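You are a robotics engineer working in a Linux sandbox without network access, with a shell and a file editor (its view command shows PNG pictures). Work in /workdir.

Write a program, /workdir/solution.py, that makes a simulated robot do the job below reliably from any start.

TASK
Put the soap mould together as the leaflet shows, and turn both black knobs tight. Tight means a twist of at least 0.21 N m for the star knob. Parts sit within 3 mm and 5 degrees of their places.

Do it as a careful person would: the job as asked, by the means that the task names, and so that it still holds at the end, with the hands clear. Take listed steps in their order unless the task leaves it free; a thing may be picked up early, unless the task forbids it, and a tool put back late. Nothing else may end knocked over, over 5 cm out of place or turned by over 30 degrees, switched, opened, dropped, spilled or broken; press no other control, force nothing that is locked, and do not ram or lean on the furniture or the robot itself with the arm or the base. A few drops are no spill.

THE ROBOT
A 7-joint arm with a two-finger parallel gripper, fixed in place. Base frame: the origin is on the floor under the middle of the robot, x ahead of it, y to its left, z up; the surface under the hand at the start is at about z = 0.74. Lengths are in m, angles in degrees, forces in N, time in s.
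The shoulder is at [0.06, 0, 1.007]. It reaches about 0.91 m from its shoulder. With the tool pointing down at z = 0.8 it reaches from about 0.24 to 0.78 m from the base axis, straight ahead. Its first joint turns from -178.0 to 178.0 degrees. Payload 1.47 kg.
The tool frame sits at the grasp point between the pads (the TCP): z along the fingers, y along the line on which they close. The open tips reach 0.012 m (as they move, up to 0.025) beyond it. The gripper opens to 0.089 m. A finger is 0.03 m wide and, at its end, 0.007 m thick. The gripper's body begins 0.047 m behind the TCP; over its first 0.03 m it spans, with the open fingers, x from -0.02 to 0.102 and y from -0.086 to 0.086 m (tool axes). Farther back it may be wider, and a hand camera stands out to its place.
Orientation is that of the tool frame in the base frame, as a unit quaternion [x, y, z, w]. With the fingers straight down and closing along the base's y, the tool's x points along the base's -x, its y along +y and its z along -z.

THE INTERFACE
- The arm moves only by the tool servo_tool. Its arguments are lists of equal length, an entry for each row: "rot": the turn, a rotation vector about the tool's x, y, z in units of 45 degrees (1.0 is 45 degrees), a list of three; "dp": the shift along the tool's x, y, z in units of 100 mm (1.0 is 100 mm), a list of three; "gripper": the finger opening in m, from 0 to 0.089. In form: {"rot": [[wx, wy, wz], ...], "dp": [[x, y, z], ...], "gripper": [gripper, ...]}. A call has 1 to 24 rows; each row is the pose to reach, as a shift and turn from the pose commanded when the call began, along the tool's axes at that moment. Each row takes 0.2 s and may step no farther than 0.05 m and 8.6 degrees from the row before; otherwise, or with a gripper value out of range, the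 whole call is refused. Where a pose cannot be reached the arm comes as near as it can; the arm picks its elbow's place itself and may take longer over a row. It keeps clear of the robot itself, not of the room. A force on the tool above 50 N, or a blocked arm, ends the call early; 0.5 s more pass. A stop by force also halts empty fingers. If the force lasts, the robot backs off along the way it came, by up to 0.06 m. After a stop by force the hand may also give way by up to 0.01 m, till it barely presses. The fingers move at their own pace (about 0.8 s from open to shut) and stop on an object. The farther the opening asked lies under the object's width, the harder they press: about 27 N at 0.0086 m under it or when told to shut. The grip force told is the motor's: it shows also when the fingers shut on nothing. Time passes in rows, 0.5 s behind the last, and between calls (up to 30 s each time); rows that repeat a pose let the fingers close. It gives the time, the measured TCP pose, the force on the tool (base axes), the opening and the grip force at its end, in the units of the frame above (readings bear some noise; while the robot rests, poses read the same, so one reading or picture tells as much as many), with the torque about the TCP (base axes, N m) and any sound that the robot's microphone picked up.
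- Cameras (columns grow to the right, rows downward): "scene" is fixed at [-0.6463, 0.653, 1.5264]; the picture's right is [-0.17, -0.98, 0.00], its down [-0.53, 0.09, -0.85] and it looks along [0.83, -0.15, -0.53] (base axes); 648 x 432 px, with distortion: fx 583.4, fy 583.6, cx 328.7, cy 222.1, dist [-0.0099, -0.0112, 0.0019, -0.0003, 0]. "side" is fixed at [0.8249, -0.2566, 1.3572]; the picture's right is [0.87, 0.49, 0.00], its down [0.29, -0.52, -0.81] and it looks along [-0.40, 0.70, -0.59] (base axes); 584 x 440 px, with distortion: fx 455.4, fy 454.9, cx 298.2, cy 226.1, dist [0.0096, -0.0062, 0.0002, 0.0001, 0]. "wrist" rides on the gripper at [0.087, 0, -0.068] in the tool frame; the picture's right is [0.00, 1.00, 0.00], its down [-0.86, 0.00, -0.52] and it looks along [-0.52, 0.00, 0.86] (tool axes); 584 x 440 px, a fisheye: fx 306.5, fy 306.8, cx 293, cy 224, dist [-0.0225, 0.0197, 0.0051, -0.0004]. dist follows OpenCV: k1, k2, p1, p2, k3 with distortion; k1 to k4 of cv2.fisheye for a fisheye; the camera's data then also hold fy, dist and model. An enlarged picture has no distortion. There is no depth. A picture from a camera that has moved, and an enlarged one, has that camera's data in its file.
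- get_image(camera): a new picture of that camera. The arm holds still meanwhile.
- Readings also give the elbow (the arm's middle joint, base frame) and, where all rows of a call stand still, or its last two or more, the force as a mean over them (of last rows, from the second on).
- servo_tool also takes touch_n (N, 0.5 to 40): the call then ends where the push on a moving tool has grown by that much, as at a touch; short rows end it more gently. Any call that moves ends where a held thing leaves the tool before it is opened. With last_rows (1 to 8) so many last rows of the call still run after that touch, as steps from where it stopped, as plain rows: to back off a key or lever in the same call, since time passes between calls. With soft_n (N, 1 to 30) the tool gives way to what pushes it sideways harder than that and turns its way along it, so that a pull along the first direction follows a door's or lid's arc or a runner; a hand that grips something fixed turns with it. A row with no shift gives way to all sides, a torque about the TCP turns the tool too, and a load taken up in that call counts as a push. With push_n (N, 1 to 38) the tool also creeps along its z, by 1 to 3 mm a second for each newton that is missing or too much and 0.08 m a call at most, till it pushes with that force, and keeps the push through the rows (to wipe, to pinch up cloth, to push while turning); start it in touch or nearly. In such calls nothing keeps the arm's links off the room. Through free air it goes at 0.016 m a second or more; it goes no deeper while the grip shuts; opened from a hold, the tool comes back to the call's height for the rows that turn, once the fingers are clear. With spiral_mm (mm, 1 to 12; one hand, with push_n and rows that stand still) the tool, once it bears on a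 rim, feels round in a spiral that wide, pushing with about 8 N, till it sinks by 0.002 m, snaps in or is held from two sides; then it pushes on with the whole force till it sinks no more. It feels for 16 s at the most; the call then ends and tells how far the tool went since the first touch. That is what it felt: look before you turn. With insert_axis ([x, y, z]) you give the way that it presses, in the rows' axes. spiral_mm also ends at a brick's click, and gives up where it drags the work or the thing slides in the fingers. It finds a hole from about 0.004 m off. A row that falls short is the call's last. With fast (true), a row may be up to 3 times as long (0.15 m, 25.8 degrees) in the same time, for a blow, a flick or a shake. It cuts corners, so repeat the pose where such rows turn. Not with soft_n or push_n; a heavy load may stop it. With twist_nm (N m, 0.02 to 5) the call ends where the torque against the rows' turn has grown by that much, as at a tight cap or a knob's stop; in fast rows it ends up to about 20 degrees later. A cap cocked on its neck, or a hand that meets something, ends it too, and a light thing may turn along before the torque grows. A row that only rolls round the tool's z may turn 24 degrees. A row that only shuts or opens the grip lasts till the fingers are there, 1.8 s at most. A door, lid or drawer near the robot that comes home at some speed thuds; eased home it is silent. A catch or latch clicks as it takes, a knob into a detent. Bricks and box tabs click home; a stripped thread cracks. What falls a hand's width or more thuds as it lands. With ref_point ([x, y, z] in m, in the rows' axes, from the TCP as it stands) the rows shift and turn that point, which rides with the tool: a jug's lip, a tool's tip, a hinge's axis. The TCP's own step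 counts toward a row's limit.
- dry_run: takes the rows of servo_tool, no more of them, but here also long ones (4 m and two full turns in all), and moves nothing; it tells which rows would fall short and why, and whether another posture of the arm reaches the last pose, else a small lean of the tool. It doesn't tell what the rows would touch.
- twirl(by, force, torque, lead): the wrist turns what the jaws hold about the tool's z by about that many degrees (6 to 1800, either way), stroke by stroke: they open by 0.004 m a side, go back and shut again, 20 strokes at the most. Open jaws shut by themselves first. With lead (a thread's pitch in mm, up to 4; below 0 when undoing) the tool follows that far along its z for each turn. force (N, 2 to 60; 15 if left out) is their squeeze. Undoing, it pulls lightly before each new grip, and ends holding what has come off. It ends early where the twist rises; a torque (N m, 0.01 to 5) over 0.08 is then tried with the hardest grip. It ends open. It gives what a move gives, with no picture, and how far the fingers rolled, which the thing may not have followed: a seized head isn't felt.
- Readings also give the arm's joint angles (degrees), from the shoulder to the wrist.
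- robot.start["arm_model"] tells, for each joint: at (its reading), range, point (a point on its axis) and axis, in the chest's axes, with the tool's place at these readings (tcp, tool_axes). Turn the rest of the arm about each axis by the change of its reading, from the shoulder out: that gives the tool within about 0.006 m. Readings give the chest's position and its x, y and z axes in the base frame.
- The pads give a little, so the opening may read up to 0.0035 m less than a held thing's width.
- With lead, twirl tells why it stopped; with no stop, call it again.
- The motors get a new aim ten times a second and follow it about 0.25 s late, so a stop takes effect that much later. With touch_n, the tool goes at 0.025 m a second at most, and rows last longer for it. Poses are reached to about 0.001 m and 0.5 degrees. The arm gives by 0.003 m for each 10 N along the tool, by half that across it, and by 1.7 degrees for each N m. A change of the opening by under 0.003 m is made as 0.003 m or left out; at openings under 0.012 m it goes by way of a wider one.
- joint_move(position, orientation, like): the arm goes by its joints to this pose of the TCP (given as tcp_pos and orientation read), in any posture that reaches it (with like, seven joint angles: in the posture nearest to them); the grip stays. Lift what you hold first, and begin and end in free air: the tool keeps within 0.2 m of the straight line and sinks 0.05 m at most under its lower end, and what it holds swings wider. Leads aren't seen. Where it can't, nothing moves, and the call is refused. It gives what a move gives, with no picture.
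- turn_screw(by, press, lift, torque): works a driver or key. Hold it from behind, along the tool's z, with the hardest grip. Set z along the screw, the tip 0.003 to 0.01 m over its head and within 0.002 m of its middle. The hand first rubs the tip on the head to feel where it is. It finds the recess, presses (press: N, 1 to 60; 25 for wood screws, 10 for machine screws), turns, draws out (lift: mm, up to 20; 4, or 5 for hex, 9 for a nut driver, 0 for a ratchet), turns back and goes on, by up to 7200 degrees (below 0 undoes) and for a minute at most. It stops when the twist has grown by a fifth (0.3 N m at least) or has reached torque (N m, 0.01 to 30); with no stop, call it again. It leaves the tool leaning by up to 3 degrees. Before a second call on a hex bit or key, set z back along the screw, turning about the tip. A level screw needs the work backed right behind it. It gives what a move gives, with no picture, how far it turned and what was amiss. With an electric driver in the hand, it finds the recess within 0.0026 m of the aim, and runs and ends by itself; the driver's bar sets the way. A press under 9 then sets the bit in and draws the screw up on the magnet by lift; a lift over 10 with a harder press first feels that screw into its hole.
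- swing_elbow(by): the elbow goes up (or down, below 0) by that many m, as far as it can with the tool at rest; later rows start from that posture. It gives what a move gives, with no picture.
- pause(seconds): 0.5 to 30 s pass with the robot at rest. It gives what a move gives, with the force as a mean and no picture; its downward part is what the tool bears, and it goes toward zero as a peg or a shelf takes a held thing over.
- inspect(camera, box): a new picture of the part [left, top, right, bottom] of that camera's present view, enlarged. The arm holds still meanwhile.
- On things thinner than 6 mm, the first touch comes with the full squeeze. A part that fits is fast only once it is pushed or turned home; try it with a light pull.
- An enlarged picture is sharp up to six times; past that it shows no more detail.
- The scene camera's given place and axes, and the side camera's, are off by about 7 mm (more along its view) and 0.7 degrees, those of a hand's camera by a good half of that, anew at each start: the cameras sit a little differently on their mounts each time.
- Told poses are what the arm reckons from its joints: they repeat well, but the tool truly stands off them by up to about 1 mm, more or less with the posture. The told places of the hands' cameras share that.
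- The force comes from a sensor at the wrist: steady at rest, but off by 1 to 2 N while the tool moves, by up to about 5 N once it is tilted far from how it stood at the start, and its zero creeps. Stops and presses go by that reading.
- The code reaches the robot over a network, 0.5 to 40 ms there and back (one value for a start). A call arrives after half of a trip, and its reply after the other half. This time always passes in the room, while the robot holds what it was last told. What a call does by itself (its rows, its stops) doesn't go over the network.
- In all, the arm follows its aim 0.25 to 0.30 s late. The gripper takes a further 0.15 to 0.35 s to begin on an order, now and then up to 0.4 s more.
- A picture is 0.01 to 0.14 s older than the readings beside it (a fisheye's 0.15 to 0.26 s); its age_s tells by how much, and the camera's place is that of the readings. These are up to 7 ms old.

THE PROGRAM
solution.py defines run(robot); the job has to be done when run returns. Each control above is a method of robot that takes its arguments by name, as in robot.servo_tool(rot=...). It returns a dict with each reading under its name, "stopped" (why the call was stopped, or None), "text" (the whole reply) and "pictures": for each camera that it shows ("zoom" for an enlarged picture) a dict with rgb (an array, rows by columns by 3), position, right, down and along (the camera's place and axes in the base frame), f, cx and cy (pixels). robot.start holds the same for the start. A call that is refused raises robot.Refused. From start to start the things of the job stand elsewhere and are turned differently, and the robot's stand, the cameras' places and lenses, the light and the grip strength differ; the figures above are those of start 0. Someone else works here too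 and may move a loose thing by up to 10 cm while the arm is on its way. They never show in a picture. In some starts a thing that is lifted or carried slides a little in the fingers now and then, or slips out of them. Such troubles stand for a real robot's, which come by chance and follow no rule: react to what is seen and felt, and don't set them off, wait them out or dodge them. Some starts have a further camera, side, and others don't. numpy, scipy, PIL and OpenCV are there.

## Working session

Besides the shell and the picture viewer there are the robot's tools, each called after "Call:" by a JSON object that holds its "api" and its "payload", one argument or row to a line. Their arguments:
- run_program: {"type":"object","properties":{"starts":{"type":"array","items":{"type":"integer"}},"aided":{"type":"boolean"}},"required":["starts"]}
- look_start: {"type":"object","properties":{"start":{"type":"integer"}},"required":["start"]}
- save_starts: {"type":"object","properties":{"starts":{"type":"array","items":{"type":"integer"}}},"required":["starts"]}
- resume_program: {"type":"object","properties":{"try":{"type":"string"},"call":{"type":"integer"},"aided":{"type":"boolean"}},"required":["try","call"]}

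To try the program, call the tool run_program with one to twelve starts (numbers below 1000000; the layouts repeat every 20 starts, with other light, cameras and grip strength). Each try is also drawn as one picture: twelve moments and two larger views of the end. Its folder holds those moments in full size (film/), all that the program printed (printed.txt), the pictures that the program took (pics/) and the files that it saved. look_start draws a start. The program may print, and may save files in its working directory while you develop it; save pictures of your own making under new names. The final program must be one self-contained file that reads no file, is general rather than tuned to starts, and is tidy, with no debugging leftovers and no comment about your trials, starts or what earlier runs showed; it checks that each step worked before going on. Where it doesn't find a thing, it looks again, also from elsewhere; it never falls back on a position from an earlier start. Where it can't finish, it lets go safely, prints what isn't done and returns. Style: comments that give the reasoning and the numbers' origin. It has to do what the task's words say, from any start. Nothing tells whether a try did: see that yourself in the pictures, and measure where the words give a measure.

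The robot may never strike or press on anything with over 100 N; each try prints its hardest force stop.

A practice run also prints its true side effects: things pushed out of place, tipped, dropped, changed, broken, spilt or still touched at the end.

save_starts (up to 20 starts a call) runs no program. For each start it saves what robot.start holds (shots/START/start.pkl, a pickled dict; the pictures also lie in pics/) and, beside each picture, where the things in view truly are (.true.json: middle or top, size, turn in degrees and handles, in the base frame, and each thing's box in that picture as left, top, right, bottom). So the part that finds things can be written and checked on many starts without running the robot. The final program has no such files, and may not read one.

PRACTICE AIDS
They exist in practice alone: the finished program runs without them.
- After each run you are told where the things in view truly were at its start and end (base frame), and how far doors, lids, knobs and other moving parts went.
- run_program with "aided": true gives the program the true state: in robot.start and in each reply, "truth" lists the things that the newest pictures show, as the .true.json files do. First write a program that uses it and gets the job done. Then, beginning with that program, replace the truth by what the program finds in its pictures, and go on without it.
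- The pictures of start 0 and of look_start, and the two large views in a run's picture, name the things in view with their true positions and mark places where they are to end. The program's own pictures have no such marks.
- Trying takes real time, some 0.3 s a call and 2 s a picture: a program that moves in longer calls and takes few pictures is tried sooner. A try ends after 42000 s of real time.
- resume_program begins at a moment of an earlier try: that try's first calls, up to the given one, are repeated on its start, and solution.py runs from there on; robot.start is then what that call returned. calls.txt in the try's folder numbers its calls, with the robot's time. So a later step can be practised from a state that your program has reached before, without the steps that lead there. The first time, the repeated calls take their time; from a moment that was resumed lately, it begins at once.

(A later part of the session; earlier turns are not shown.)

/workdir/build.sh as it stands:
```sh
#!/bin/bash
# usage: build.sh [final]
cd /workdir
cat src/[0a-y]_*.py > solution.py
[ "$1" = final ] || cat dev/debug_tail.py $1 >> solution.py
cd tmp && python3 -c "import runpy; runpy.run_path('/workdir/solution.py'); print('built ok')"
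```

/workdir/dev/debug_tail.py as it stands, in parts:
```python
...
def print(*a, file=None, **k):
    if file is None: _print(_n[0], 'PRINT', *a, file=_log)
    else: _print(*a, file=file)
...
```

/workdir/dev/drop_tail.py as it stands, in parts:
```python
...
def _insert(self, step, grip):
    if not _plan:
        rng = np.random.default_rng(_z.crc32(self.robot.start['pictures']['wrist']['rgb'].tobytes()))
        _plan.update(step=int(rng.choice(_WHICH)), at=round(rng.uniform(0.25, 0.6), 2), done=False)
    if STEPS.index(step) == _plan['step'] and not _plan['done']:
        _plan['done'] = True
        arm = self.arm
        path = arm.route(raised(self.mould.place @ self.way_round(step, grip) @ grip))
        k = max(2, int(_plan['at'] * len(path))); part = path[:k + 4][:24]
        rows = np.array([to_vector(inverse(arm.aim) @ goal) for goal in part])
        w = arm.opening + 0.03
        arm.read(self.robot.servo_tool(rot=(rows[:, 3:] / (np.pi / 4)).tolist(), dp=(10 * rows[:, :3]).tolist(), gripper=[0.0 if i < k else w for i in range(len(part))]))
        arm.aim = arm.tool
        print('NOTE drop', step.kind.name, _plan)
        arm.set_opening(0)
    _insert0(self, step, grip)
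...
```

```bash
cd /workdir && md5sum solution.py && cat > dev/endcheck.py <<'E'
# rows: start, then x y yaw (mm, deg) of plate, side, end, div, side, end, div, bar, then x y of two knobs
import sys, numpy as np
for line in sys.stdin:
    v = [float(x) for x in line.split()]; P = np.array(v[1:25]).reshape(8, 3); K = np.array(v[25:]).reshape(2, 2)
    a = np.radians(P[0, 2]); R = np.array([[np.cos(a), -np.sin(a)], [np.sin(a), np.cos(a)]])
    loc = (np.vstack([P[1:, :2], K]) - P[0, :2]) @ R
    nom = np.array([(0, 45), (83.3, 0), (27.7, 0)] * 2 + [(0, 0), (112, 0), (112, 0)])
    err = np.linalg.norm(np.abs(loc) - nom, axis=1)
    ang = (P[1:, 2] - P[0, 2] - [0, 90, 90, 0, 90, 90, 0] + 90) % 180 - 90
    print(int(v[0]), 'worst %.1f mm, %.0f deg' % (err.max(), np.abs(ang).max()), 'twins opposite:', all(loc[i] @ loc[j] < 0 for i, j in ((0, 3), (1, 4), (2, 5), (7, 8))))
E
python3 dev/endcheck.py <<'E'
40 400 400 126 436 427 126 351 467 36 384 423 36 364 374 126 449 333 36 416 378 36 400 400 126 333 490 466 310
41 457 417 -123 420 443 56 503 487 -34 473 441 -34 495 393 57 411 348 -33 442 395 -34 457 418 57 518 511 395 324
42 351 515 -44 383 547 136 411 457 46 371 495 46 320 482 136 292 572 46 332 533 46 352 514 136 432 436 271 593
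43 489 -61 -170 496 -106 10 570 -47 -80 461 -66 -80 481 -17 10 406 -76 -80 516 -57 -80 488 -61 -170 378 -81 599 -41
44 441 360 -153 422 400 27 516 397 117 467 372 117 463 320 27 369 321 118 418 347 117 442 360 -153 541 411 342 308
45 459 387 -110 502 372 70 489 465 -20 469 413 -20 418 403 70 431 309 -20 450 361 -20 460 386 70 421 282 498 492
46 504 383 16 517 340 16 425 361 106 531 391 106 492 426 16 584 406 106 478 375 106 504 383 16 612 413 396 352
47 320 399 -95 275 404 85 312 317 -5 323 427 -5 364 395 85 327 482 -5 317 372 -5 320 399 85 330 511 310 288
48 505 36 -6 501 -8 -6 589 27 84 478 40 84 511 82 -6 423 46 83 533 34 84 504 36 173 617 24 394 49
49 403 264 0 404 219 0 321 264 90 377 264 90 404 309 0 487 265 90 432 264 91 403 264 0 515 265 291 264
E
```

```text
b6b83c1d375b2c2f2ac74012976cabca  solution.py
40 worst 1.3 mm, 0 deg twins opposite: True
41 worst 1.7 mm, 1 deg twins opposite: True
42 worst 1.5 mm, 0 deg twins opposite: True
43 worst 1.1 mm, 0 deg twins opposite: True
44 worst 2.5 mm, 1 deg twins opposite: True
45 worst 1.5 mm, 0 deg twins opposite: True
46 worst 1.4 mm, 0 deg twins opposite: True
47 worst 1.2 mm, 0 deg twins opposite: True
48 worst 1.8 mm, 1 deg twins opposite: True
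49 worst 1.7 mm, 1 deg twins opposite: True
```

View /workdir/runs/025_start41/film.png

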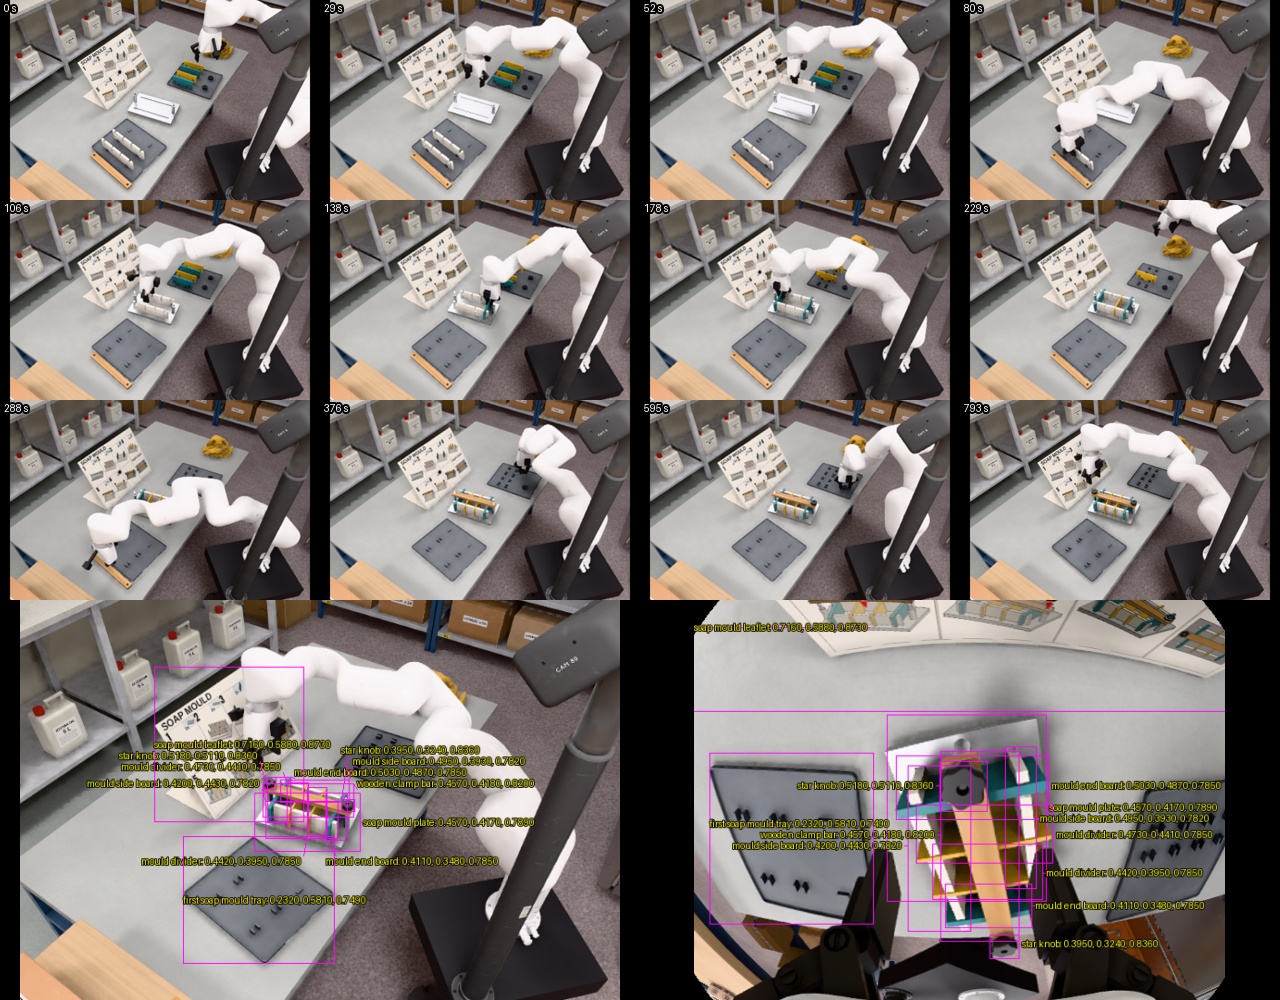

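```bash
cd /workdir && sed -i 's/^_WHICH = .*/_WHICH = [6, 7, 7]/; s/rng.uniform(0.25, 0.6)/rng.uniform(0.1, 0.7)/' dev/drop_tail.py && ./build.sh dev/drop_tail.py
```

```text
built ok
```

Call:
{"api": "run_program", "payload": {
  "starts": [20,22,23,24,27,28,29,32],
  "aided": true
}}

```text
start 20: the program ran to its end; ended at 1805 s after 668 calls; force stops 0; side effects: none; picture: runs/026_start20/film.png
truly, at the start (base frame, m): soap mould plate middle [0.4, 0.4, 0.789], turned 126.0 degrees; mould side board middle [0.143, 0.705, 0.775], turned 49.0 degrees; mould end board middle [0.644, 0.305, 0.772], turned 53.0 degrees; mould divider middle [0.689, 0.271, 0.772], turned 53.0 degrees; mould side board middle [0.196, 0.659, 0.775], turned 49.0 degrees; mould end board middle [0.734, 0.238, 0.772], turned 53.0 degrees; mould divider middle [0.779, 0.204, 0.772], turned 53.0 degrees; wooden clamp bar middle [0.19, 0.56, 0.759], turned 53.0 degrees; star knob middle [0.594, 0.179, 0.754], turned -37.0 degrees; star knob middle [0.675, 0.12, 0.754], turned -37.0 degrees; first soap mould tray middle [0.2, 0.656, 0.749], turned -41.0 degrees
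truly, at the end (base frame, m): soap mould plate middle [0.4, 0.4, 0.789], turned 126.0 degrees; mould side board middle [0.437, 0.427, 0.782], turned 126.0 degrees; mould end board middle [0.352, 0.467, 0.785], turned 36.0 degrees; mould divider middle [0.384, 0.422, 0.785], turned 36.0 degrees; mould side board middle [0.364, 0.373, 0.782], turned 126.0 degrees; mould end board middle [0.449, 0.334, 0.785], turned 36.0 degrees; mould divider middle [0.417, 0.378, 0.785], turned 36.0 degrees; wooden clamp bar middle [0.399, 0.4, 0.82], turned 126.0 degrees; star knob middle [0.594, 0.172, 0.754], turned -47.0 degrees; star knob middle [0.466, 0.31, 0.836], turned -120.0 degrees; soap mould leaflet middle [0.675, 0.648, 0.873], turned -47.0 degrees; first soap mould tray middle [0.2, 0.656, 0.749], turned -41.0 degrees; second soap mould tray middle [0.683, 0.214, 0.749], turned -37.0 degrees

start 22: the program ran to its end; ended at 801 s after 326 calls; force stops 0; side effects: none; picture: runs/026_start22/film.png
truly, at the start (base frame, m): soap mould plate middle [0.352, 0.515, 0.789], turned -44.0 degrees; mould side board middle [0.078, 0.752, 0.775], turned 48.0 degrees; mould end board middle [0.505, 0.356, 0.772], turned 43.0 degrees; mould divider middle [0.543, 0.315, 0.772], turned 43.0 degrees; mould side board middle [0.13, 0.705, 0.775], turned 48.0 degrees; mould end board middle [0.581, 0.274, 0.772], turned 43.0 degrees; mould divider middle [0.619, 0.233, 0.772], turned 43.0 degrees; wooden clamp bar middle [0.186, 0.655, 0.759], turned 48.0 degrees; star knob middle [0.434, 0.241, 0.754], turned -47.0 degrees; star knob middle [0.502, 0.168, 0.754], turned -47.0 degrees
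truly, at the end (base frame, m): soap mould plate middle [0.351, 0.515, 0.789], turned -44.0 degrees; mould side board middle [0.383, 0.548, 0.782], turned 136.0 degrees; mould end board middle [0.292, 0.573, 0.785], turned 46.0 degrees; mould divider middle [0.332, 0.535, 0.785], turned 46.0 degrees; mould side board middle [0.32, 0.483, 0.782], turned 136.0 degrees; mould end board middle [0.412, 0.458, 0.785], turned 46.0 degrees; mould divider middle [0.372, 0.496, 0.785], turned 46.0 degrees; wooden clamp bar middle [0.351, 0.514, 0.82], turned 136.0 degrees; star knob middle [0.27, 0.592, 0.836], turned -161.0 degrees; star knob middle [0.432, 0.437, 0.836], turned -31.0 degrees; first soap mould tray middle [0.134, 0.702, 0.749], turned -42.0 degrees; soap mould leaflet middle [0.594, 0.697, 0.873], turned -52.0 degrees

start 23: the program ran to its end; ended at 951 s after 578 calls; force stops 0; side effects: none; picture: runs/026_start23/film.png
truly, at the start (base frame, m): soap mould plate middle [0.489, -0.061, 0.789], turned -169.0 degrees; mould side board middle [0.48, 0.37, 0.775], turned 0.0 degrees; mould end board middle [0.53, -0.21, 0.772], turned 0.0 degrees; mould divider middle [0.53, -0.266, 0.772], turned 0.0 degrees; mould side board middle [0.48, 0.3, 0.775], turned 0.0 degrees; mould end board middle [0.53, -0.322, 0.772], turned 0.0 degrees; mould divider middle [0.53, -0.378, 0.772], turned 0.0 degrees; wooden clamp bar middle [0.387, 0.165, 0.758], turned -148.0 degrees; star knob middle [0.4, -0.245, 0.754], turned -90.0 degrees; star knob middle [0.4, -0.345, 0.754], turned -90.0 degrees; first soap mould tray middle [0.48, 0.295, 0.749], turned -90.0 degrees
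truly, at the end (base frame, m): soap mould plate middle [0.486, -0.063, 0.789], turned -171.0 degrees; mould side board middle [0.479, -0.019, 0.782], turned 9.0 degrees; mould end board middle [0.568, -0.05, 0.785], turned -81.0 degrees; mould divider middle [0.459, -0.068, 0.785], turned -81.0 degrees; mould side board middle [0.493, -0.108, 0.782], turned 9.0 degrees; mould end board middle [0.404, -0.077, 0.785], turned -81.0 degrees; mould divider middle [0.514, -0.059, 0.785], turned -81.0 degrees; wooden clamp bar middle [0.487, -0.064, 0.82], turned -171.0 degrees; star knob middle [0.452, -0.164, 0.752], turned -72.0 degrees; star knob middle [0.375, -0.081, 0.836], turned -37.0 degrees; second soap mould tray middle [0.48, -0.295, 0.749], turned -90.0 degrees; soap mould leaflet middle [0.78, 0.0, 0.873], turned -90.0 degrees

start 24: the program ran to its end; ended at 330 s after 194 calls; force stops 0; side effects: none; picture: runs/026_start24/film.png
truly, at the start (base frame, m): soap mould plate middle [0.441, 0.36, 0.789], turned -153.0 degrees; mould side board middle [0.141, 0.586, 0.775], turned 54.0 degrees; mould end board middle [0.619, 0.185, 0.772], turned 34.0 degrees; mould divider middle [0.65, 0.138, 0.772], turned 34.0 degrees; mould side board middle [0.198, 0.545, 0.775], turned 54.0 degrees; mould end board middle [0.681, 0.091, 0.772], turned 34.0 degrees; mould divider middle [0.712, 0.045, 0.772], turned 34.0 degrees; wooden clamp bar middle [0.253, 0.44, 0.759], turned -121.0 degrees; star knob middle [0.53, 0.083, 0.754], turned -56.0 degrees; star knob middle [0.585, 0.0, 0.754], turned -56.0 degrees; second soap mould tray middle [0.624, 0.086, 0.749], turned -56.0 degrees
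truly, at the end (base frame, m): soap mould plate middle [0.441, 0.36, 0.789], turned -153.0 degrees; mould side board middle [0.462, 0.321, 0.782], turned 27.0 degrees; mould end board middle [0.515, 0.399, 0.785], turned 117.0 degrees; mould divider middle [0.416, 0.348, 0.785], turned 117.0 degrees; mould side board middle [0.42, 0.401, 0.782], turned 27.0 degrees; mould end board middle [0.368, 0.323, 0.786], turned 117.0 degrees; mould divider middle [0.465, 0.374, 0.785], turned 117.0 degrees; wooden clamp bar middle [0.44, 0.36, 0.82], turned -153.0 degrees; star knob middle [0.53, 0.083, 0.754], turned -56.0 degrees; star knob middle [0.585, 0.0, 0.754], turned -56.0 degrees; soap mould leaflet middle [0.683, 0.537, 0.873], turned -36.0 degrees; first soap mould tray middle [0.202, 0.542, 0.749], turned -36.0 degrees; second soap mould tray middle [0.624, 0.086, 0.749], turned -56.0 degrees
truly, parts that move: gift box lid turns from 0 (shut) to 115 (open) degrees: 110 at the start, 110 to 110 on the way, 110 at the end

start 27: the program ran to its end; ended at 2323 s after 544 calls; force stops 0; side effects: none; picture: runs/026_start27/film.png
truly, at the start (base frame, m): soap mould plate middle [0.32, 0.399, 0.789], turned -95.0 degrees; mould side board middle [0.073, 0.729, 0.775], turned 36.0 degrees; mould end board middle [0.495, 0.249, 0.772], turned 45.0 degrees; mould divider middle [0.534, 0.21, 0.772], turned 45.0 degrees; mould side board middle [0.114, 0.673, 0.775], turned 36.0 degrees; mould end board middle [0.574, 0.17, 0.772], turned 45.0 degrees; mould divider middle [0.614, 0.131, 0.772], turned 45.0 degrees; wooden clamp bar middle [0.115, 0.569, 0.759], turned 28.0 degrees; star knob middle [0.428, 0.133, 0.754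], turned -45.0 degrees; star knob middle [0.499, 0.062, 0.754], turned -45.0 degrees; first soap mould tray middle [0.117, 0.669, 0.749], turned -54.0 degrees
truly, at the end (base frame, m): soap mould plate middle [0.32, 0.393, 0.789], turned -94.0 degrees; mould side board middle [0.275, 0.397, 0.782], turned 86.0 degrees; mould end board middle [0.314, 0.312, 0.785], turned -4.0 degrees; mould divider middle [0.318, 0.367, 0.785], turned -4.0 degrees; mould side board middle [0.365, 0.391, 0.782], turned 86.0 degrees; mould end board middle [0.327, 0.476, 0.785], turned -4.0 degrees; mould divider middle [0.322, 0.421, 0.785], turned -4.0 degrees; wooden clamp bar middle [0.321, 0.392, 0.82], turned 86.0 degrees; star knob middle [0.48, 0.051, 0.754], turned -67.0 degrees; star knob middle [0.313, 0.282, 0.836], turned 27.0 degrees; second soap mould tray middle [0.52, 0.154, 0.749], turned -45.0 degrees; soap mould leaflet middle [0.62, 0.523, 0.873], turned -37.0 degrees
truly, parts that move: gift box lid turns from 0 (shut) to 115 (open) degrees: 110 at the start, 110 to 110 on the way, 110 at the end

start 28: the program ran to its end; ended at 1892 s after 622 calls; force stops 0; side effects: none; picture: runs/026_start28/film.png
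truly, at the start (base frame, m): soap mould plate middle [0.506, 0.037, 0.789], turned -7.0 degrees; mould side board middle [0.516, 0.375, 0.775], turned 2.0 degrees; mould end board middle [0.493, -0.244, 0.772], turned 19.0 degrees; mould divider middle [0.511, -0.296, 0.772], turned 19.0 degrees; mould side board middle [0.518, 0.305, 0.775], turned 2.0 degrees; mould end board middle [0.529, -0.349, 0.772], turned 19.0 degrees; mould divider middle [0.548, -0.402, 0.772], turned 19.0 degrees; wooden clamp bar middle [0.485, 0.183, 0.759], turned -169.0 degrees; star knob middle [0.381, -0.319, 0.754], turned -71.0 degrees; star knob middle [0.414, -0.414, 0.754], turned -71.0 degrees; second soap mould tray middle [0.473, -0.34, 0.749], turned -71.0 degrees
truly, at the end (base frame, m): soap mould plate middle [0.507, 0.036, 0.789], turned -7.0 degrees; mould side board middle [0.502, -0.008, 0.782], turned -7.0 degrees; mould end board middle [0.59, 0.027, 0.785], turned 83.0 degrees; mould divider middle [0.48, 0.04, 0.785], turned 83.0 degrees; mould side board middle [0.513, 0.081, 0.782], turned -7.0 degrees; mould end board middle [0.425, 0.046, 0.785], turned 84.0 degrees; mould divider middle [0.535, 0.034, 0.785], turned 83.0 degrees; wooden clamp bar middle [0.506, 0.037, 0.82], turned 173.0 degrees; star knob middle [0.618, 0.024, 0.836], turned -56.0 degrees; star knob middle [0.682, 0.111, 0.755], turned -47.0 degrees; gift box middle [0.34, 0.74, 0.885], turned 0.0 degrees; first soap mould tray middle [0.518, 0.3, 0.749], turned -88.0 degrees; gift box lid middle [0.34, 0.817, 0.977], turned to 110.0 degrees (shut 0.0, open 115.0)
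truly, parts that move: gift box lid turns from 0 (shut) to 115 (open) degrees: 110 at the start, 110 to 110 on the way, 110 at the end

start 29: the program ran to its end; ended at 746 s after 265 calls; force stops 0; side effects: none; picture: runs/026_start29/film.png
truly, at the start (base frame, m): soap mould plate middle [0.404, 0.264, 0.789], turned 0.0 degrees; mould side board middle [0.183, 0.615, 0.775], turned 37.0 degrees; mould end board middle [0.622, 0.151, 0.772], turned 52.0 degrees; mould divider middle [0.666, 0.117, 0.772], turned 52.0 degrees; mould side board middle [0.225, 0.559, 0.775], turned 37.0 degrees; mould end board middle [0.71, 0.083, 0.772], turned 52.0 degrees; mould divider middle [0.755, 0.049, 0.772], turned 52.0 degrees; wooden clamp bar middle [0.27, 0.499, 0.759], turned 37.0 degrees; star knob middle [0.57, 0.027, 0.754], turned -38.0 degrees; star knob middle [0.649, -0.034, 0.754], turned -38.0 degrees; second soap mould tray middle [0.658, 0.06, 0.749], turned -38.0 degrees
truly, at the end (base frame, m): soap mould plate middle [0.404, 0.265, 0.789], turned 0.0 degrees; mould side board middle [0.404, 0.22, 0.782], turned 0.0 degrees; mould end board middle [0.486, 0.265, 0.785], turned 91.0 degrees; mould divider middle [0.376, 0.265, 0.785], turned 90.0 degrees; mould side board middle [0.403, 0.31, 0.782], turned 0.0 degrees; mould end board middle [0.32, 0.265, 0.785], turned 90.0 degrees; mould divider middle [0.431, 0.265, 0.785], turned 91.0 degrees; wooden clamp bar middle [0.403, 0.265, 0.82], turned 0.0 degrees; star knob middle [0.292, 0.264, 0.836], turned -5.0 degrees; star knob middle [0.516, 0.265, 0.836], turned -51.0 degrees; soap mould leaflet middle [0.723, 0.463, 0.873], turned -35.0 degrees;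 second soap mould tray middle [0.659, 0.06, 0.749], turned -38.0 degrees

start 32: the program ran to its end; ended at 324 s after 193 calls; force stops 0; side effects: none; picture: runs/026_start32/film.png
truly, at the start (base frame, m): soap mould plate middle [0.458, 0.305, 0.789], turned -26.0 degrees; mould side board middle [0.214, 0.607, 0.775], turned 43.0 degrees; mould end board middle [0.637, 0.193, 0.772], turned 44.0 degrees; mould divider middle [0.676, 0.153, 0.772], turned 44.0 degrees; mould side board middle [0.262, 0.555, 0.775], turned 43.0 degrees; mould end board middle [0.715, 0.112, 0.772], turned 44.0 degrees; mould divider middle [0.753, 0.072, 0.772], turned 44.0 degrees; wooden clamp bar middle [0.358, 0.529, 0.758], turned -153.0 degrees; star knob middle [0.567, 0.078, 0.754], turned -46.0 degrees; star knob middle [0.637, 0.006, 0.754], turned -46.0 degrees; first soap mould tray middle [0.265, 0.552, 0.749], turned -47.0 degrees
truly, at the end (base frame, m): soap mould plate middle [0.458, 0.305, 0.789], turned -26.0 degrees; mould side board middle [0.478, 0.345, 0.782], turned -26.0 degrees; mould end board middle [0.533, 0.269, 0.785], turned 64.0 degrees; mould divider middle [0.482, 0.293, 0.785], turned 64.0 degrees; mould side board middle [0.438, 0.265, 0.782], turned -26.0 degrees; mould end board middle [0.384, 0.341, 0.786], turned 64.0 degrees; mould divider middle [0.433, 0.317, 0.785], turned 64.0 degrees; wooden clamp bar middle [0.458, 0.305, 0.82], turned -27.0 degrees; star knob middle [0.568, 0.078, 0.754], turned -46.0 degrees; star knob middle [0.637, 0.006, 0.754], turned -46.0 degrees; second soap mould tray middle [0.66, 0.097, 0.749], turned -46.0 degrees; soap mould leaflet middle [0.783, 0.483,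 0.873], turned -46.0 degrees; first soap mould tray middle [0.265, 0.552, 0.749], turned -47.0 degrees
```

```bash
cd /workdir && cp bak/solution_v5_final.py solution.py && for s in 20 22 23 27 28 29; do echo "== $s"; grep "TRUE star knob" runs/026_start$s/log.txt | head -3 | cut -c1-70; grep -h "Trouble\|Stopped" runs/026_start$s/log.txt | cut -d' ' -f3- | cut -c1-80 | uniq -c | head -7; done
```

```text
== 20
193   TRUE star knob [618.0 125.0 754.0] -32.0 180
255   TRUE star knob [466.0 309.0 836.0] -11.0 180
540   TRUE star knob [593.0 175.0 754.0] -45.0 0
      1 Trouble with the knob: it slipped out of the fingers.
      1 Trouble with the knob: the hand met something beside it.
      1 Trouble with the knob: it did not come tight.
      2 Trouble with the knob: it would not go in.
      1 Trouble with the knob: it did not come tight.
      4 Trouble with the knob: it would not go in.
      1 Stopped, as the knob failed 10 times. Not done: knob, knob.
== 22
191   TRUE star knob [454.0 421.0 753.0] -96.0 42
211   TRUE star knob [566.0 201.0 754.0] -45.0 0
215   TRUE star knob [569.0 202.0 754.0] -45.0 0
      1 Trouble with the knob: it slipped out of the fingers.
      1 Trouble with the knob: it is no longer where it was.
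      1 Trouble with the knob: the fingers did not shut on it.
== 23
183   TRUE star knob [476.0 -206.0 754.0] -89.0 0
207   TRUE star knob [452.0 -163.0 753.0] -73.0 45
242   TRUE star knob [379.0 -82.0 836.0] -36.0 0
      1 Trouble with the knob: it is no longer where it was.
      1 Trouble with the knob: it slipped out of the fingers.
      2 Trouble with the knob: the hand met something beside it.
      3 Trouble with the knob: it is no longer where it was.
      2 Trouble with the knob: the hand met something beside it.
      1 Trouble with the knob: it is no longer where it was.
      2 Trouble with the knob: the arm was held up on its way.
== 27
194   TRUE star knob [450.0 199.0 754.0] -93.0 180
202   TRUE star knob [480.0 51.0 754.0] -67.0 0
242   TRUE star knob [310.0 287.0 836.0] -61.0 180
      1 Trouble with the knob: it slipped out of the fingers.
      1 Trouble with the knob: it is no longer where it was.
      2 Trouble with the knob: it did not come tight.
      1 Trouble with the knob: it would not go in.
      5 Trouble with the knob: it did not come tight.
      1 Stopped, as the knob failed 10 times. Not done: knob, knob.
== 28
195   TRUE star knob [432.0 -347.0 754.0] -9.0 180
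318   TRUE star knob [617.0 24.0 836.0] -28.0 180
437   TRUE star knob [682.0 111.0 755.0] -47.0 90
      1 Trouble with the knob: it slipped out of the fingers.
      1 Trouble with the knob: it would not go in.
      1 Trouble with the knob: it did not come tight.
      1 Trouble with the knob: it would not go in.
      2 Trouble with the knob: it did not come tight.
      1 Stopped, as no knob is in sight. Not done: knob.
== 29
194   TRUE star knob [489.0 93.0 749.0] -20.0 0
229   TRUE star knob [292.0 264.0 836.0] -5.0 0
263   TRUE star knob [516.0 265.0 836.0] -51.0 0
      1 Trouble with the knob: it slipped out of the fingers.
```

```bash
cd /workdir && md5sum solution.py bak/solution_v5_final.py && wc -l solution.py src/*.py
```

```text
b6b83c1d375b2c2f2ac74012976cabca  solution.py
b6b83c1d375b2c2f2ac74012976cabca  bak/solution_v5_final.py
  1466 solution.py
    11 src/0_doc.py
    73 src/a_geom.py
   259 src/b_shapes.py
   168 src/c_fit.py
    75 src/d_find.py
   222 src/e_arm.py
   130 src/f_mould.py
   143 src/g_search.py
   385 src/h_job.py
  2932 total
```

```bash
cd /workdir && cat src/h_job.py
```

```text
# ---------------------------------------------------------------- grips (tool poses in a part's frame)

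CLASH = 5000  # the cost of a pose in which the hand meets something


def side_grips(kind, offset, depth, pitch):
    """Grips on a part's sides from above, the fingertips' middle `offset` toward the camera and `depth` down (mm)."""
    tips = hand_at((offset * MM, 0, kind.height / 2 - depth * MM), 0, pitch)
    return [turn("z", spin) @ tips @ shift(z=-tip_reach(kind.width)) for spin in range(0, 360, kind.symmetry)]


def fitting_grips(kind):
    """The grips with which a part can be put in; the hand pitches forward to reach a far one."""
    grips = []
    for pitch in range(0, 45, 5):
        # A deep grip leaves a board room to slide. Offsets toward the camera bring its end into view.
        offsets, depth = (8,), 30
        if kind is END:
            # One finger goes down between post and side board; a pitched hand must stay over the stud.
            offsets, depth = (21,), 15 if pitch else 28
        elif kind not in BOARDS:
            # The lower corners of the 30 mm wide fingertips stay 3 mm over the part's underside.
            offsets = (30, 60) if kind is BAR else (0,)
            depth = kind.height / MM - 3 - 15 * np.sin(np.radians(pitch))
        for offset in offsets:
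            grips += side_grips(kind, offset, depth, pitch)
    return grips


def edge_grips(kind, corner, pitch):
    """Grips across a board that lies on either face, the fingertips' back corner (mm along it) 1 mm off the ground."""
    tool = hand_at((corner * MM, 0, MM - kind.width / 2), 0, pitch) @ shift(0.015, 0, -tip_reach(kind.height))
    return [turn("x", face) @ turn("z", spin) @ tool for face in (90, -90) for spin in (0, 180)]


def righting_stages(kind):
    """How a flat board is stood up: for each stage its grips, and the hand's pitch as it sets the board down.

    It is carried to where the hand has room, swung onto its end, and from there, now that the fingers
    can get at its faces, swung upright. Each swing runs from one side of the vertical to the other,
    which keeps the wrist well over the table. Opening pads draw a board on its end toward the hand,
    so that swing stops 0.7 degrees short.
    """
    upper = 0.3 * kind.length / MM
    upside_down = [FLIP @ grip for grip in side_grips(kind, -upper, 16, 45)]
    return [[(grip, 0) for corner in (-7, 35) for grip in edge_grips(kind, corner, 0)],
            [(grip, -44.3) for grip in edge_grips(kind, -59, 45) + upside_down],
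            [(grip, pitch) for offset, pitch in ((-upper, 45), (upper, -30))
             for grip in side_grips(kind, offset, 16, pitch)],
            [(grip, None) for grip in fitting_grips(kind)]]


def grip_width(kind, grip):
    return kind.height if abs(grip[2, 1]) > 0.7 else kind.width


def edge_points(things):
    return np.vstack([apply(place, shape.rows[::2, 0]) for shape, place in things])


def pose_cost(tool, hand, obstacles):
    """How awkward a pose of the hand is, counted in degrees of wrist turn."""
    out = outward(wrist(tool))
    pointing_out = tool[:3, 2] @ out
    camera_too_low = apply(tool, (0.105, 0, -0.047))[2] < TABLE + 0.03
    # The leaflet stands behind the work, as high as a leaning wrist.
    wrist_too_far = pointing_out < -0.2 and (wrist(tool) - SHOULDER_AT) @ out > 0.56
    if lean(tool) > 63 or camera_too_low or wrist_too_far or not reachable(tool):
        return np.inf
    # Fingers that point far outward straighten the wrist, which then flails.
    cost = 20 * lean(tool) + abs(wrist_turn(tool)) + 2000 * max(0.0, pointing_out - 0.4)
    if hand.touches(tool, obstacles, 0.015):
        cost += CLASH if hand.touches(tool, obstacles, MM) else 20 * max(0.0, lean(tool) - 25)
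    return cost


# ---------------------------------------------------------------- the job

KNOB_TORQUE = 0.32  # N m: half as much again as the 0.21 asked for
KNOB_LEAD = 1.25    # mm a turn, as for the studs' M8
ATTEMPTS = 10       # for each part


class Job:
    def __init__(self, robot):
        self.robot, self.arm = robot, Arm(robot)
        self.mould = Mould(self.arm)
        self.finder = Finder(self.arm, self.mould)
        self.tight = set()
        self.failed_grips = []
        self.taken_at = self.taken_by = None  # the tool's pose at the last pick: in the room, and on the part

    # ------------------------------------------------------------ taking a part

    def way_round(self, step, grip):
        """The step's seat, turned whichever way suits the arm with this grip."""
        seats = [step.seat @ turn("z", spin) for spin in range(0, 360, step.kind.symmetry)]
        goals = [self.mould.place @ seat @ grip for seat in seats]
        return seats[np.argmin([1000 * (not reachable(goal)) + abs(wrist_turn(goal)) for goal in goals])]

    def grip_costs(self, kind, place, grips, obstacles):
        """What speaks against each grip on a part that rests there; one that has failed is avoided."""
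        hands = {width: hand_shape(width + 0.012, whole=True) for width in kind.size[1:]}
        return np.array([pose_cost(place @ grip, hands[grip_width(kind, grip)], obstacles)
                         + 3 * abs(grip[0, 3]) / MM * (kind is BAR)
                         + 500 * sum(near(place @ grip, failed, 0.012, 20) for failed in self.failed_grips)
                         for grip in grips])

    def choose_grip(self, step, place):
        """The handiest grip that reaches both the part and its seat."""
        grips = fitting_grips(step.kind)
        costs = self.grip_costs(step.kind, place, grips, edge_points(self.mould.scenery()))
        goals = [self.mould.place @ self.way_round(step, grip) @ grip for grip in grips]
        costs += [abs(wrist_turn(goal)) if reachable(goal) else np.inf for goal in goals]
        if np.isinf(costs.min()):
            raise GiveUp(f"the {step.kind.name} is out of reach")
        return grips[np.argmin(costs)]

    def take(self, kind, place, slack, grip):
        """Grip a part and lift it a little; returns the grip as it came out."""
        arm, width = self.arm, grip_width(kind, grip)
        arm.asked = width + 0.024
        arm.travel(place @ grip @ shift(z=-0.06))
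        # The part may be moved while the arm is on its way, so it is looked at twice from close by.
        for _ in range(2):
            found = arm.measure(arm.look(), kind, place, slack, self.mould.scenery())
            if found.share < LIKELY or not near(found.place, place, 0.02, 15) or self.mould.holds(kind, found.place):
                raise Retry("it is no longer where it was")
            place = found.place
            arm.asked = width + 0.012
            arm.move(place @ grip @ shift(z=-0.04), 0.012, rest=2)
        if not arm.move(place @ grip, 4 * MM, touch_n=5) and gap(arm.tool, place @ grip)[0] > 2 * MM:
            self.failed_grips.append(place @ grip)
            if width > 0.02:
                self.drag_clear(kind, place, slack)
            raise Retry("the hand met something beside it")
        arm.set_opening(0)
        if abs(arm.opening - width) > 1.2 * MM + 0.07 * width:
            self.failed_grips.append(place @ grip)
            raise Retry("the fingers did not shut on it")
        arm.held_width, self.taken_at, self.taken_by = arm.opening, arm.aim, grip
        # No part weighs much over 1 N.
        if not arm.move(shift(z=0.025) @ arm.aim, 5 * MM, rest=2, touch_n=7):
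            raise Retry("it is caught on something")
        return self.held(kind, grip, arm.look())

    def held(self, kind, grip, picture):
        """The grip as it is now: the part may have slid down or turned between the pads since it was `grip`.

        A board is seen edge on, so fits that built on each other would creep: the one that starts from
        the grip as it was taken is preferred. Where white on white shows too few edges, `grip` stands.
        """
        axes, scenery = np.abs(grip[:3, :3]), self.mould.scenery()
        slack = np.r_[axes @ (0.7 if kind is KNOB else 2.5, 0.7, 4), axes @ (0.3, 3, 0.5)]
        found = self.arm.measure(picture, kind, picture.tool @ inverse(self.taken_by), slack, scenery)
        if not near(grip, self.taken_by, 2 * MM, 1.5):
            slid = self.arm.measure(picture, kind, picture.tool @ inverse(grip), slack, scenery)
            found = slid if slid.share > found.share + 0.02 else found
        seen = inverse(found.place) @ picture.tool
        return seen if found.share > (0.75 if near(seen, grip, 2 * MM, 1.5) else 0.5) else grip

    # ------------------------------------------------------------ parts that lie badly

    def drag(self, top, way, distance):
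        """Put the shut fingertips on a point of a part's top with about 5 N, and slide it along."""
        arm = self.arm
        # The hand's narrow back faces what the part is drawn away from, if the wrist turns that far.
        yaw = np.degrees(np.arctan2(way[1], way[0]))
        tools = [hand_at(top, yaw + spin, pitch) @ shift(z=-tip_reach(0)) for pitch in (0, 20) for spin in (0, 180)]
        for tool in list(filter(reachable, tools))[:1]:
            arm.asked = 0.0
            arm.travel(shift(z=0.04) @ tool)
            arm.move(shift(z=-4 * MM) @ tool, 3 * MM, loaded=True, touch_n=3)
            arm.move(shift(z=-2 * MM) @ arm.tool, loaded=True)
            arm.move(pose(distance * way) @ arm.aim, 3 * MM, loaded=True, touch_n=8)
            arm.move(shift(z=0.03) @ arm.tool)

    def drag_clear(self, kind, place, slack):
        """A finger stands on something beside a low part: slide the part 15 mm away from that."""
        arm = self.arm
        blocked, before = arm.aim, arm.torque
        arm.move(blocked @ shift(z=2.5 * MM), rest=2, loaded=True)
        # Held up at the finger on its +y side, the tool is twisted about its -x.
        away = np.copysign(1, (arm.torque - before) @ blocked[:3, 0]) * unit(blocked[:3, 1] * (1, 1, 0))
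        arm.move(blocked @ shift(z=-0.04), rest=2)
        found = arm.measure(arm.look(), kind, place, slack, self.mould.scenery())
        if found.share > LIKELY and near(found.place, place, 5 * MM, 180):
            self.drag(place[:3, 3] + kind.size.min() / 2 * UP, away, 0.015)

    def drag_apart(self, kind, place, obstacles):
        """Slide a board that lies flat on the ground 30 mm the way that leaves the least within a finger's width."""
        if place[2, 3] > TABLE + PLATE_TOP + kind.width:
            raise GiveUp(f"the fingers cannot get at a fallen {kind.name}")
        outline = edge_points([(kind.shape, place)])

        def crowding(way):
            return np.exp(-cdist((outline + 0.03 * way)[:, :2], obstacles[:, :2]) / 0.015).sum()

        way = min((turn("z", angle)[:3, 0] for angle in range(0, 360, 30)), key=crowding)
        self.drag(place[:3, 3] + kind.width / 2 * UP, way, 0.03)

    def set_down(self, kind, grip, target):
        """Put the held board down by touch, on a tray or the table; returns where it came to rest."""
        arm = self.arm
        arm.travel(shift(z=0.035) @ target @ grip)
        grip = self.held(kind, grip, arm.look())
        arm.move(shift(z=0.022) @ target @ grip, rest=1)
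        if arm.move(shift(z=-TRAY_FLOOR - 7 * MM) @ target @ grip, 1.5 * MM, loaded=True, touch_n=3):
            raise Retry("nothing was felt under it")
        place = arm.tool @ inverse(grip)
        arm.release(0.012)
        arm.move(arm.aim @ shift(z=-0.05), 0.01)
        return place

    def stand_up(self, kind, place):
        """Stand a fallen board upright, beginning at the last stage that the hand has room for; returns its pose."""
        survey, stages = Survey(self.finder, kind, place), righting_stages(kind)
        obstacles = edge_points(survey.things)

        def costs(moves, at):
            return self.grip_costs(kind, at, [grip for grip, _ in moves], obstacles)

        possible = [stage for stage in range(3) if costs(stages[stage], place).min() < CLASH]
        if not possible:
            self.drag_apart(kind, place, obstacles)
            raise Retry("it lay too close to other parts")
        for stage in range(possible[-1], 3):
            grip, pitch = move = stages[stage][np.argmin(costs(stages[stage], place))]
            rest = kind.resting(hand_at((0, 0, 0), 0, pitch) @ inverse(grip), TABLE + TRAY_FLOOR)
            # A spot has to suit this grip and the next. Flat, the board may lie on clips or a rim.
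            options = [(costs([move], at)[0] + costs(stages[stage + 1], at).min()
                        + 3000 * (1 - bare) + 500 * gap(at, place)[0], at)
                       for at, bare in survey.places(kind, rest, 0.999 if stage else 0.7)]
            cost, target = min(options, key=lambda option: option[0], default=(np.inf, None))
            if cost > CLASH:
                raise GiveUp(f"there is no room to stand a fallen {kind.name} up")
            place = self.set_down(kind, self.take(kind, place, FALLEN, grip), target)
        return place

    # ------------------------------------------------------------ putting it in

    def hover(self, step, seat, grip):
        """Line the held part up just over the mould, by pictures that show both; returns its grip."""
        arm, mould, enough = self.arm, self.mould, LIKELY
        for _ in range(6):
            picture = arm.look()
            grip = self.held(step.kind, grip, picture)
            if not mould.track(picture, [(step.kind.shape, picture.tool @ inverse(grip))], enough):
                mould.seek()
                enough = FAINT
                arm.travel(raised(mould.place @ seat @ grip))
                continue
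            goal = shift(z=step.entry + 6 * MM) @ mould.place @ seat @ grip
            if near(picture.tool, goal, 3 * MM, 1.5):
                arm.move(shift(z=-3 * MM) @ goal, rest=1)
                return grip
            if not arm.move(goal, 0.012, rest=2, touch_n=7) and arm.reply["stopped"]:
                raise Retry("something lies in its way")
        raise Retry("it could not be lined up")

    def lower(self, goal, leeway):
        """Lower the held part to the goal, wiggling it where it catches. True if it got there.

        Its height in the fingers is known to about 2 mm; once wiggled, it may stay short by `leeway`.
        """
        arm = self.arm
        stride = np.clip((arm.aim[2, 3] - goal[2, 3]) / 6, 1.5 * MM, 2.7 * MM)
        for press, force in ((0, 5), (2.5 * MM, 8), (5 * MM, 12)):
            if press:
                arm.wiggle(press)
            arm.move(shift(z=-3 * MM) @ goal, stride, loaded=True, touch_n=force)
            if arm.tool[2, 3] - goal[2, 3] < (leeway if press else 2 * MM):
                return True
        return False

    def insert(self, step, grip):
        arm, mould = self.arm, self.mould
        seat, thread = self.way_round(step, grip), THREAD if step.kind is KNOB else 0
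        arm.travel(raised(mould.place @ seat @ grip))
        for _ in range(3):
            grip = self.hover(step, seat, grip)
            goal = mould.place @ seat @ grip
            if step.kind is END and abs(grip[0, 3] - self.taken_by[0, 3]) > 3.5 * MM:
                raise Retry("it has slid too far for the finger to pass between post and side board")
            if self.lower(shift(z=thread) @ goal, min((step.entry - thread) / 2, 8 * MM)):
                arm.release(0.01 if step.kind is KNOB else 5 * MM)
                return
            arm.move(shift(z=step.entry + 0.012) @ goal, 6 * MM, rest=2)
        raise Retry("it would not go in")

    def tighten(self, step):
        """Take the knob afresh, upright and centred on its stud, and screw it down till the torque is felt."""
        arm = self.arm
        tips = apply(self.mould.place @ step.seat, (0, 0, THREAD - 5 * MM))
        if np.linalg.norm(arm.tool[:3, 3] - tips) > 0.04:
            arm.asked = KNOB.width + 0.01
            arm.travel(hand_at(tips + 0.05 * UP, azimuth(tips)))
        arm.move(hand_at(tips, heading(arm.tool)) @ shift(z=-tip_reach(KNOB.width)), 3 * MM, touch_n=5)
        # Six turns bring it home, and a call makes about three. The torque reading scatters by
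        # 0.1 N m, so it has to be reached in two calls running.
        reached = 0
        for _ in range(7):
            arm.read(self.robot.twirl(by=1800, force=20, torque=KNOB_TORQUE, lead=KNOB_LEAD))
            arm.aim, arm.asked = arm.tool, arm.opening
            stop = arm.reply["stopped"]
            if stop and "torque asked for" not in stop:
                break
            reached = reached + 1 if stop else 0
            if reached == 2:
                self.tight.add(step)
                return
        raise Retry("it did not come tight")

    def attempt(self, step, lost_at):
        arm, kind = self.arm, step.kind
        place, slack = self.finder.search(kind, lost_at)
        if kind in BOARDS and tilt(place) > 50:
            place = self.stand_up(kind, place)
        # A knob may be on its stud already, from an attempt that did not get it tight.
        x, y, z = (inverse(self.mould.place @ step.seat) @ place)[:3, 3]
        if not (kind is KNOB and np.hypot(x, y) < 3 * MM and z < THREAD + 3 * MM):
            self.insert(step, self.take(kind, place, slack, self.choose_grip(step, place)))
        if kind is KNOB:
            self.tighten(step)
        arm.move(shift(z=0.045) @ arm.aim, 8 * MM)
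        arm.asked = 0.06
        arm.move(shift(z=0.04) @ arm.aim, rest=2)
        self.mould.check([other for other in self.mould.parts if other.kind is kind and other is not step] + [step])
        if not self.is_done(step):
            raise Retry("it does not sit in its place")

    def withdraw(self):
        """Set what is still held back where it came from, open a little and draw the fingers off."""
        arm = self.arm
        if arm.held_width:
            with suppress(Retry):
                if not near(arm.aim, self.taken_at, 0.03, 5):
                    arm.travel(shift(z=0.045) @ self.taken_at)
                self.lower(self.taken_at, 0.015)
        if arm.asked == 0:
            arm.release()
        arm.move(within_reach(arm.aim @ shift(z=-0.04)), 8 * MM, rest=2)

    def is_done(self, step):
        return step in self.mould.parts and (step.kind is not KNOB or step in self.tight)

    def left_to_do(self):
        return [step for step in STEPS if not self.is_done(step)]

    def assemble(self):
        arm, mould = self.arm, self.mould
        arm.raise_elbow()
        for _ in range(3):
            mould.seek()
            if mould.calibrate_camera():
                break
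        else:
            raise GiveUp("the views of the plate do not agree")
        failures, lost_at = Counter(), {}
        while self.left_to_do():
            step = self.left_to_do()[0]
            if failures[step] == ATTEMPTS:
                raise GiveUp(f"the {step.kind.name} failed {ATTEMPTS} times")
            try:
                self.attempt(step, lost_at.get(step.kind))
            except (Retry, self.robot.Refused) as trouble:
                print(f"Trouble with the {step.kind.name}: {trouble}.")
                failures[step] += 1
                lost_at[step.kind] = np.r_[arm.tool[:2, 3], TABLE + PLATE_TOP]
                self.withdraw()
                # Trouble near the mould may have knocked one of the last parts out of its seat.
                if np.linalg.norm(lost_at[step.kind] - mould.place[:3, 3]) < 0.22:
                    mould.check([other for other in STEPS if other in mould.parts][-2:])


def run(robot):
    job = Job(robot)
    try:
        job.assemble()
        print("The mould is together and both knobs are tight.")
    except (GiveUp, Retry, robot.Refused) as reason:
        with suppress(robot.Refused):
            job.withdraw()
            job.arm.move(raised(job.arm.aim))
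        print(f"Stopped, as {reason}. Not done: " + ", ".join(step.kind.name for step in job.left_to_do()) + ".")
```

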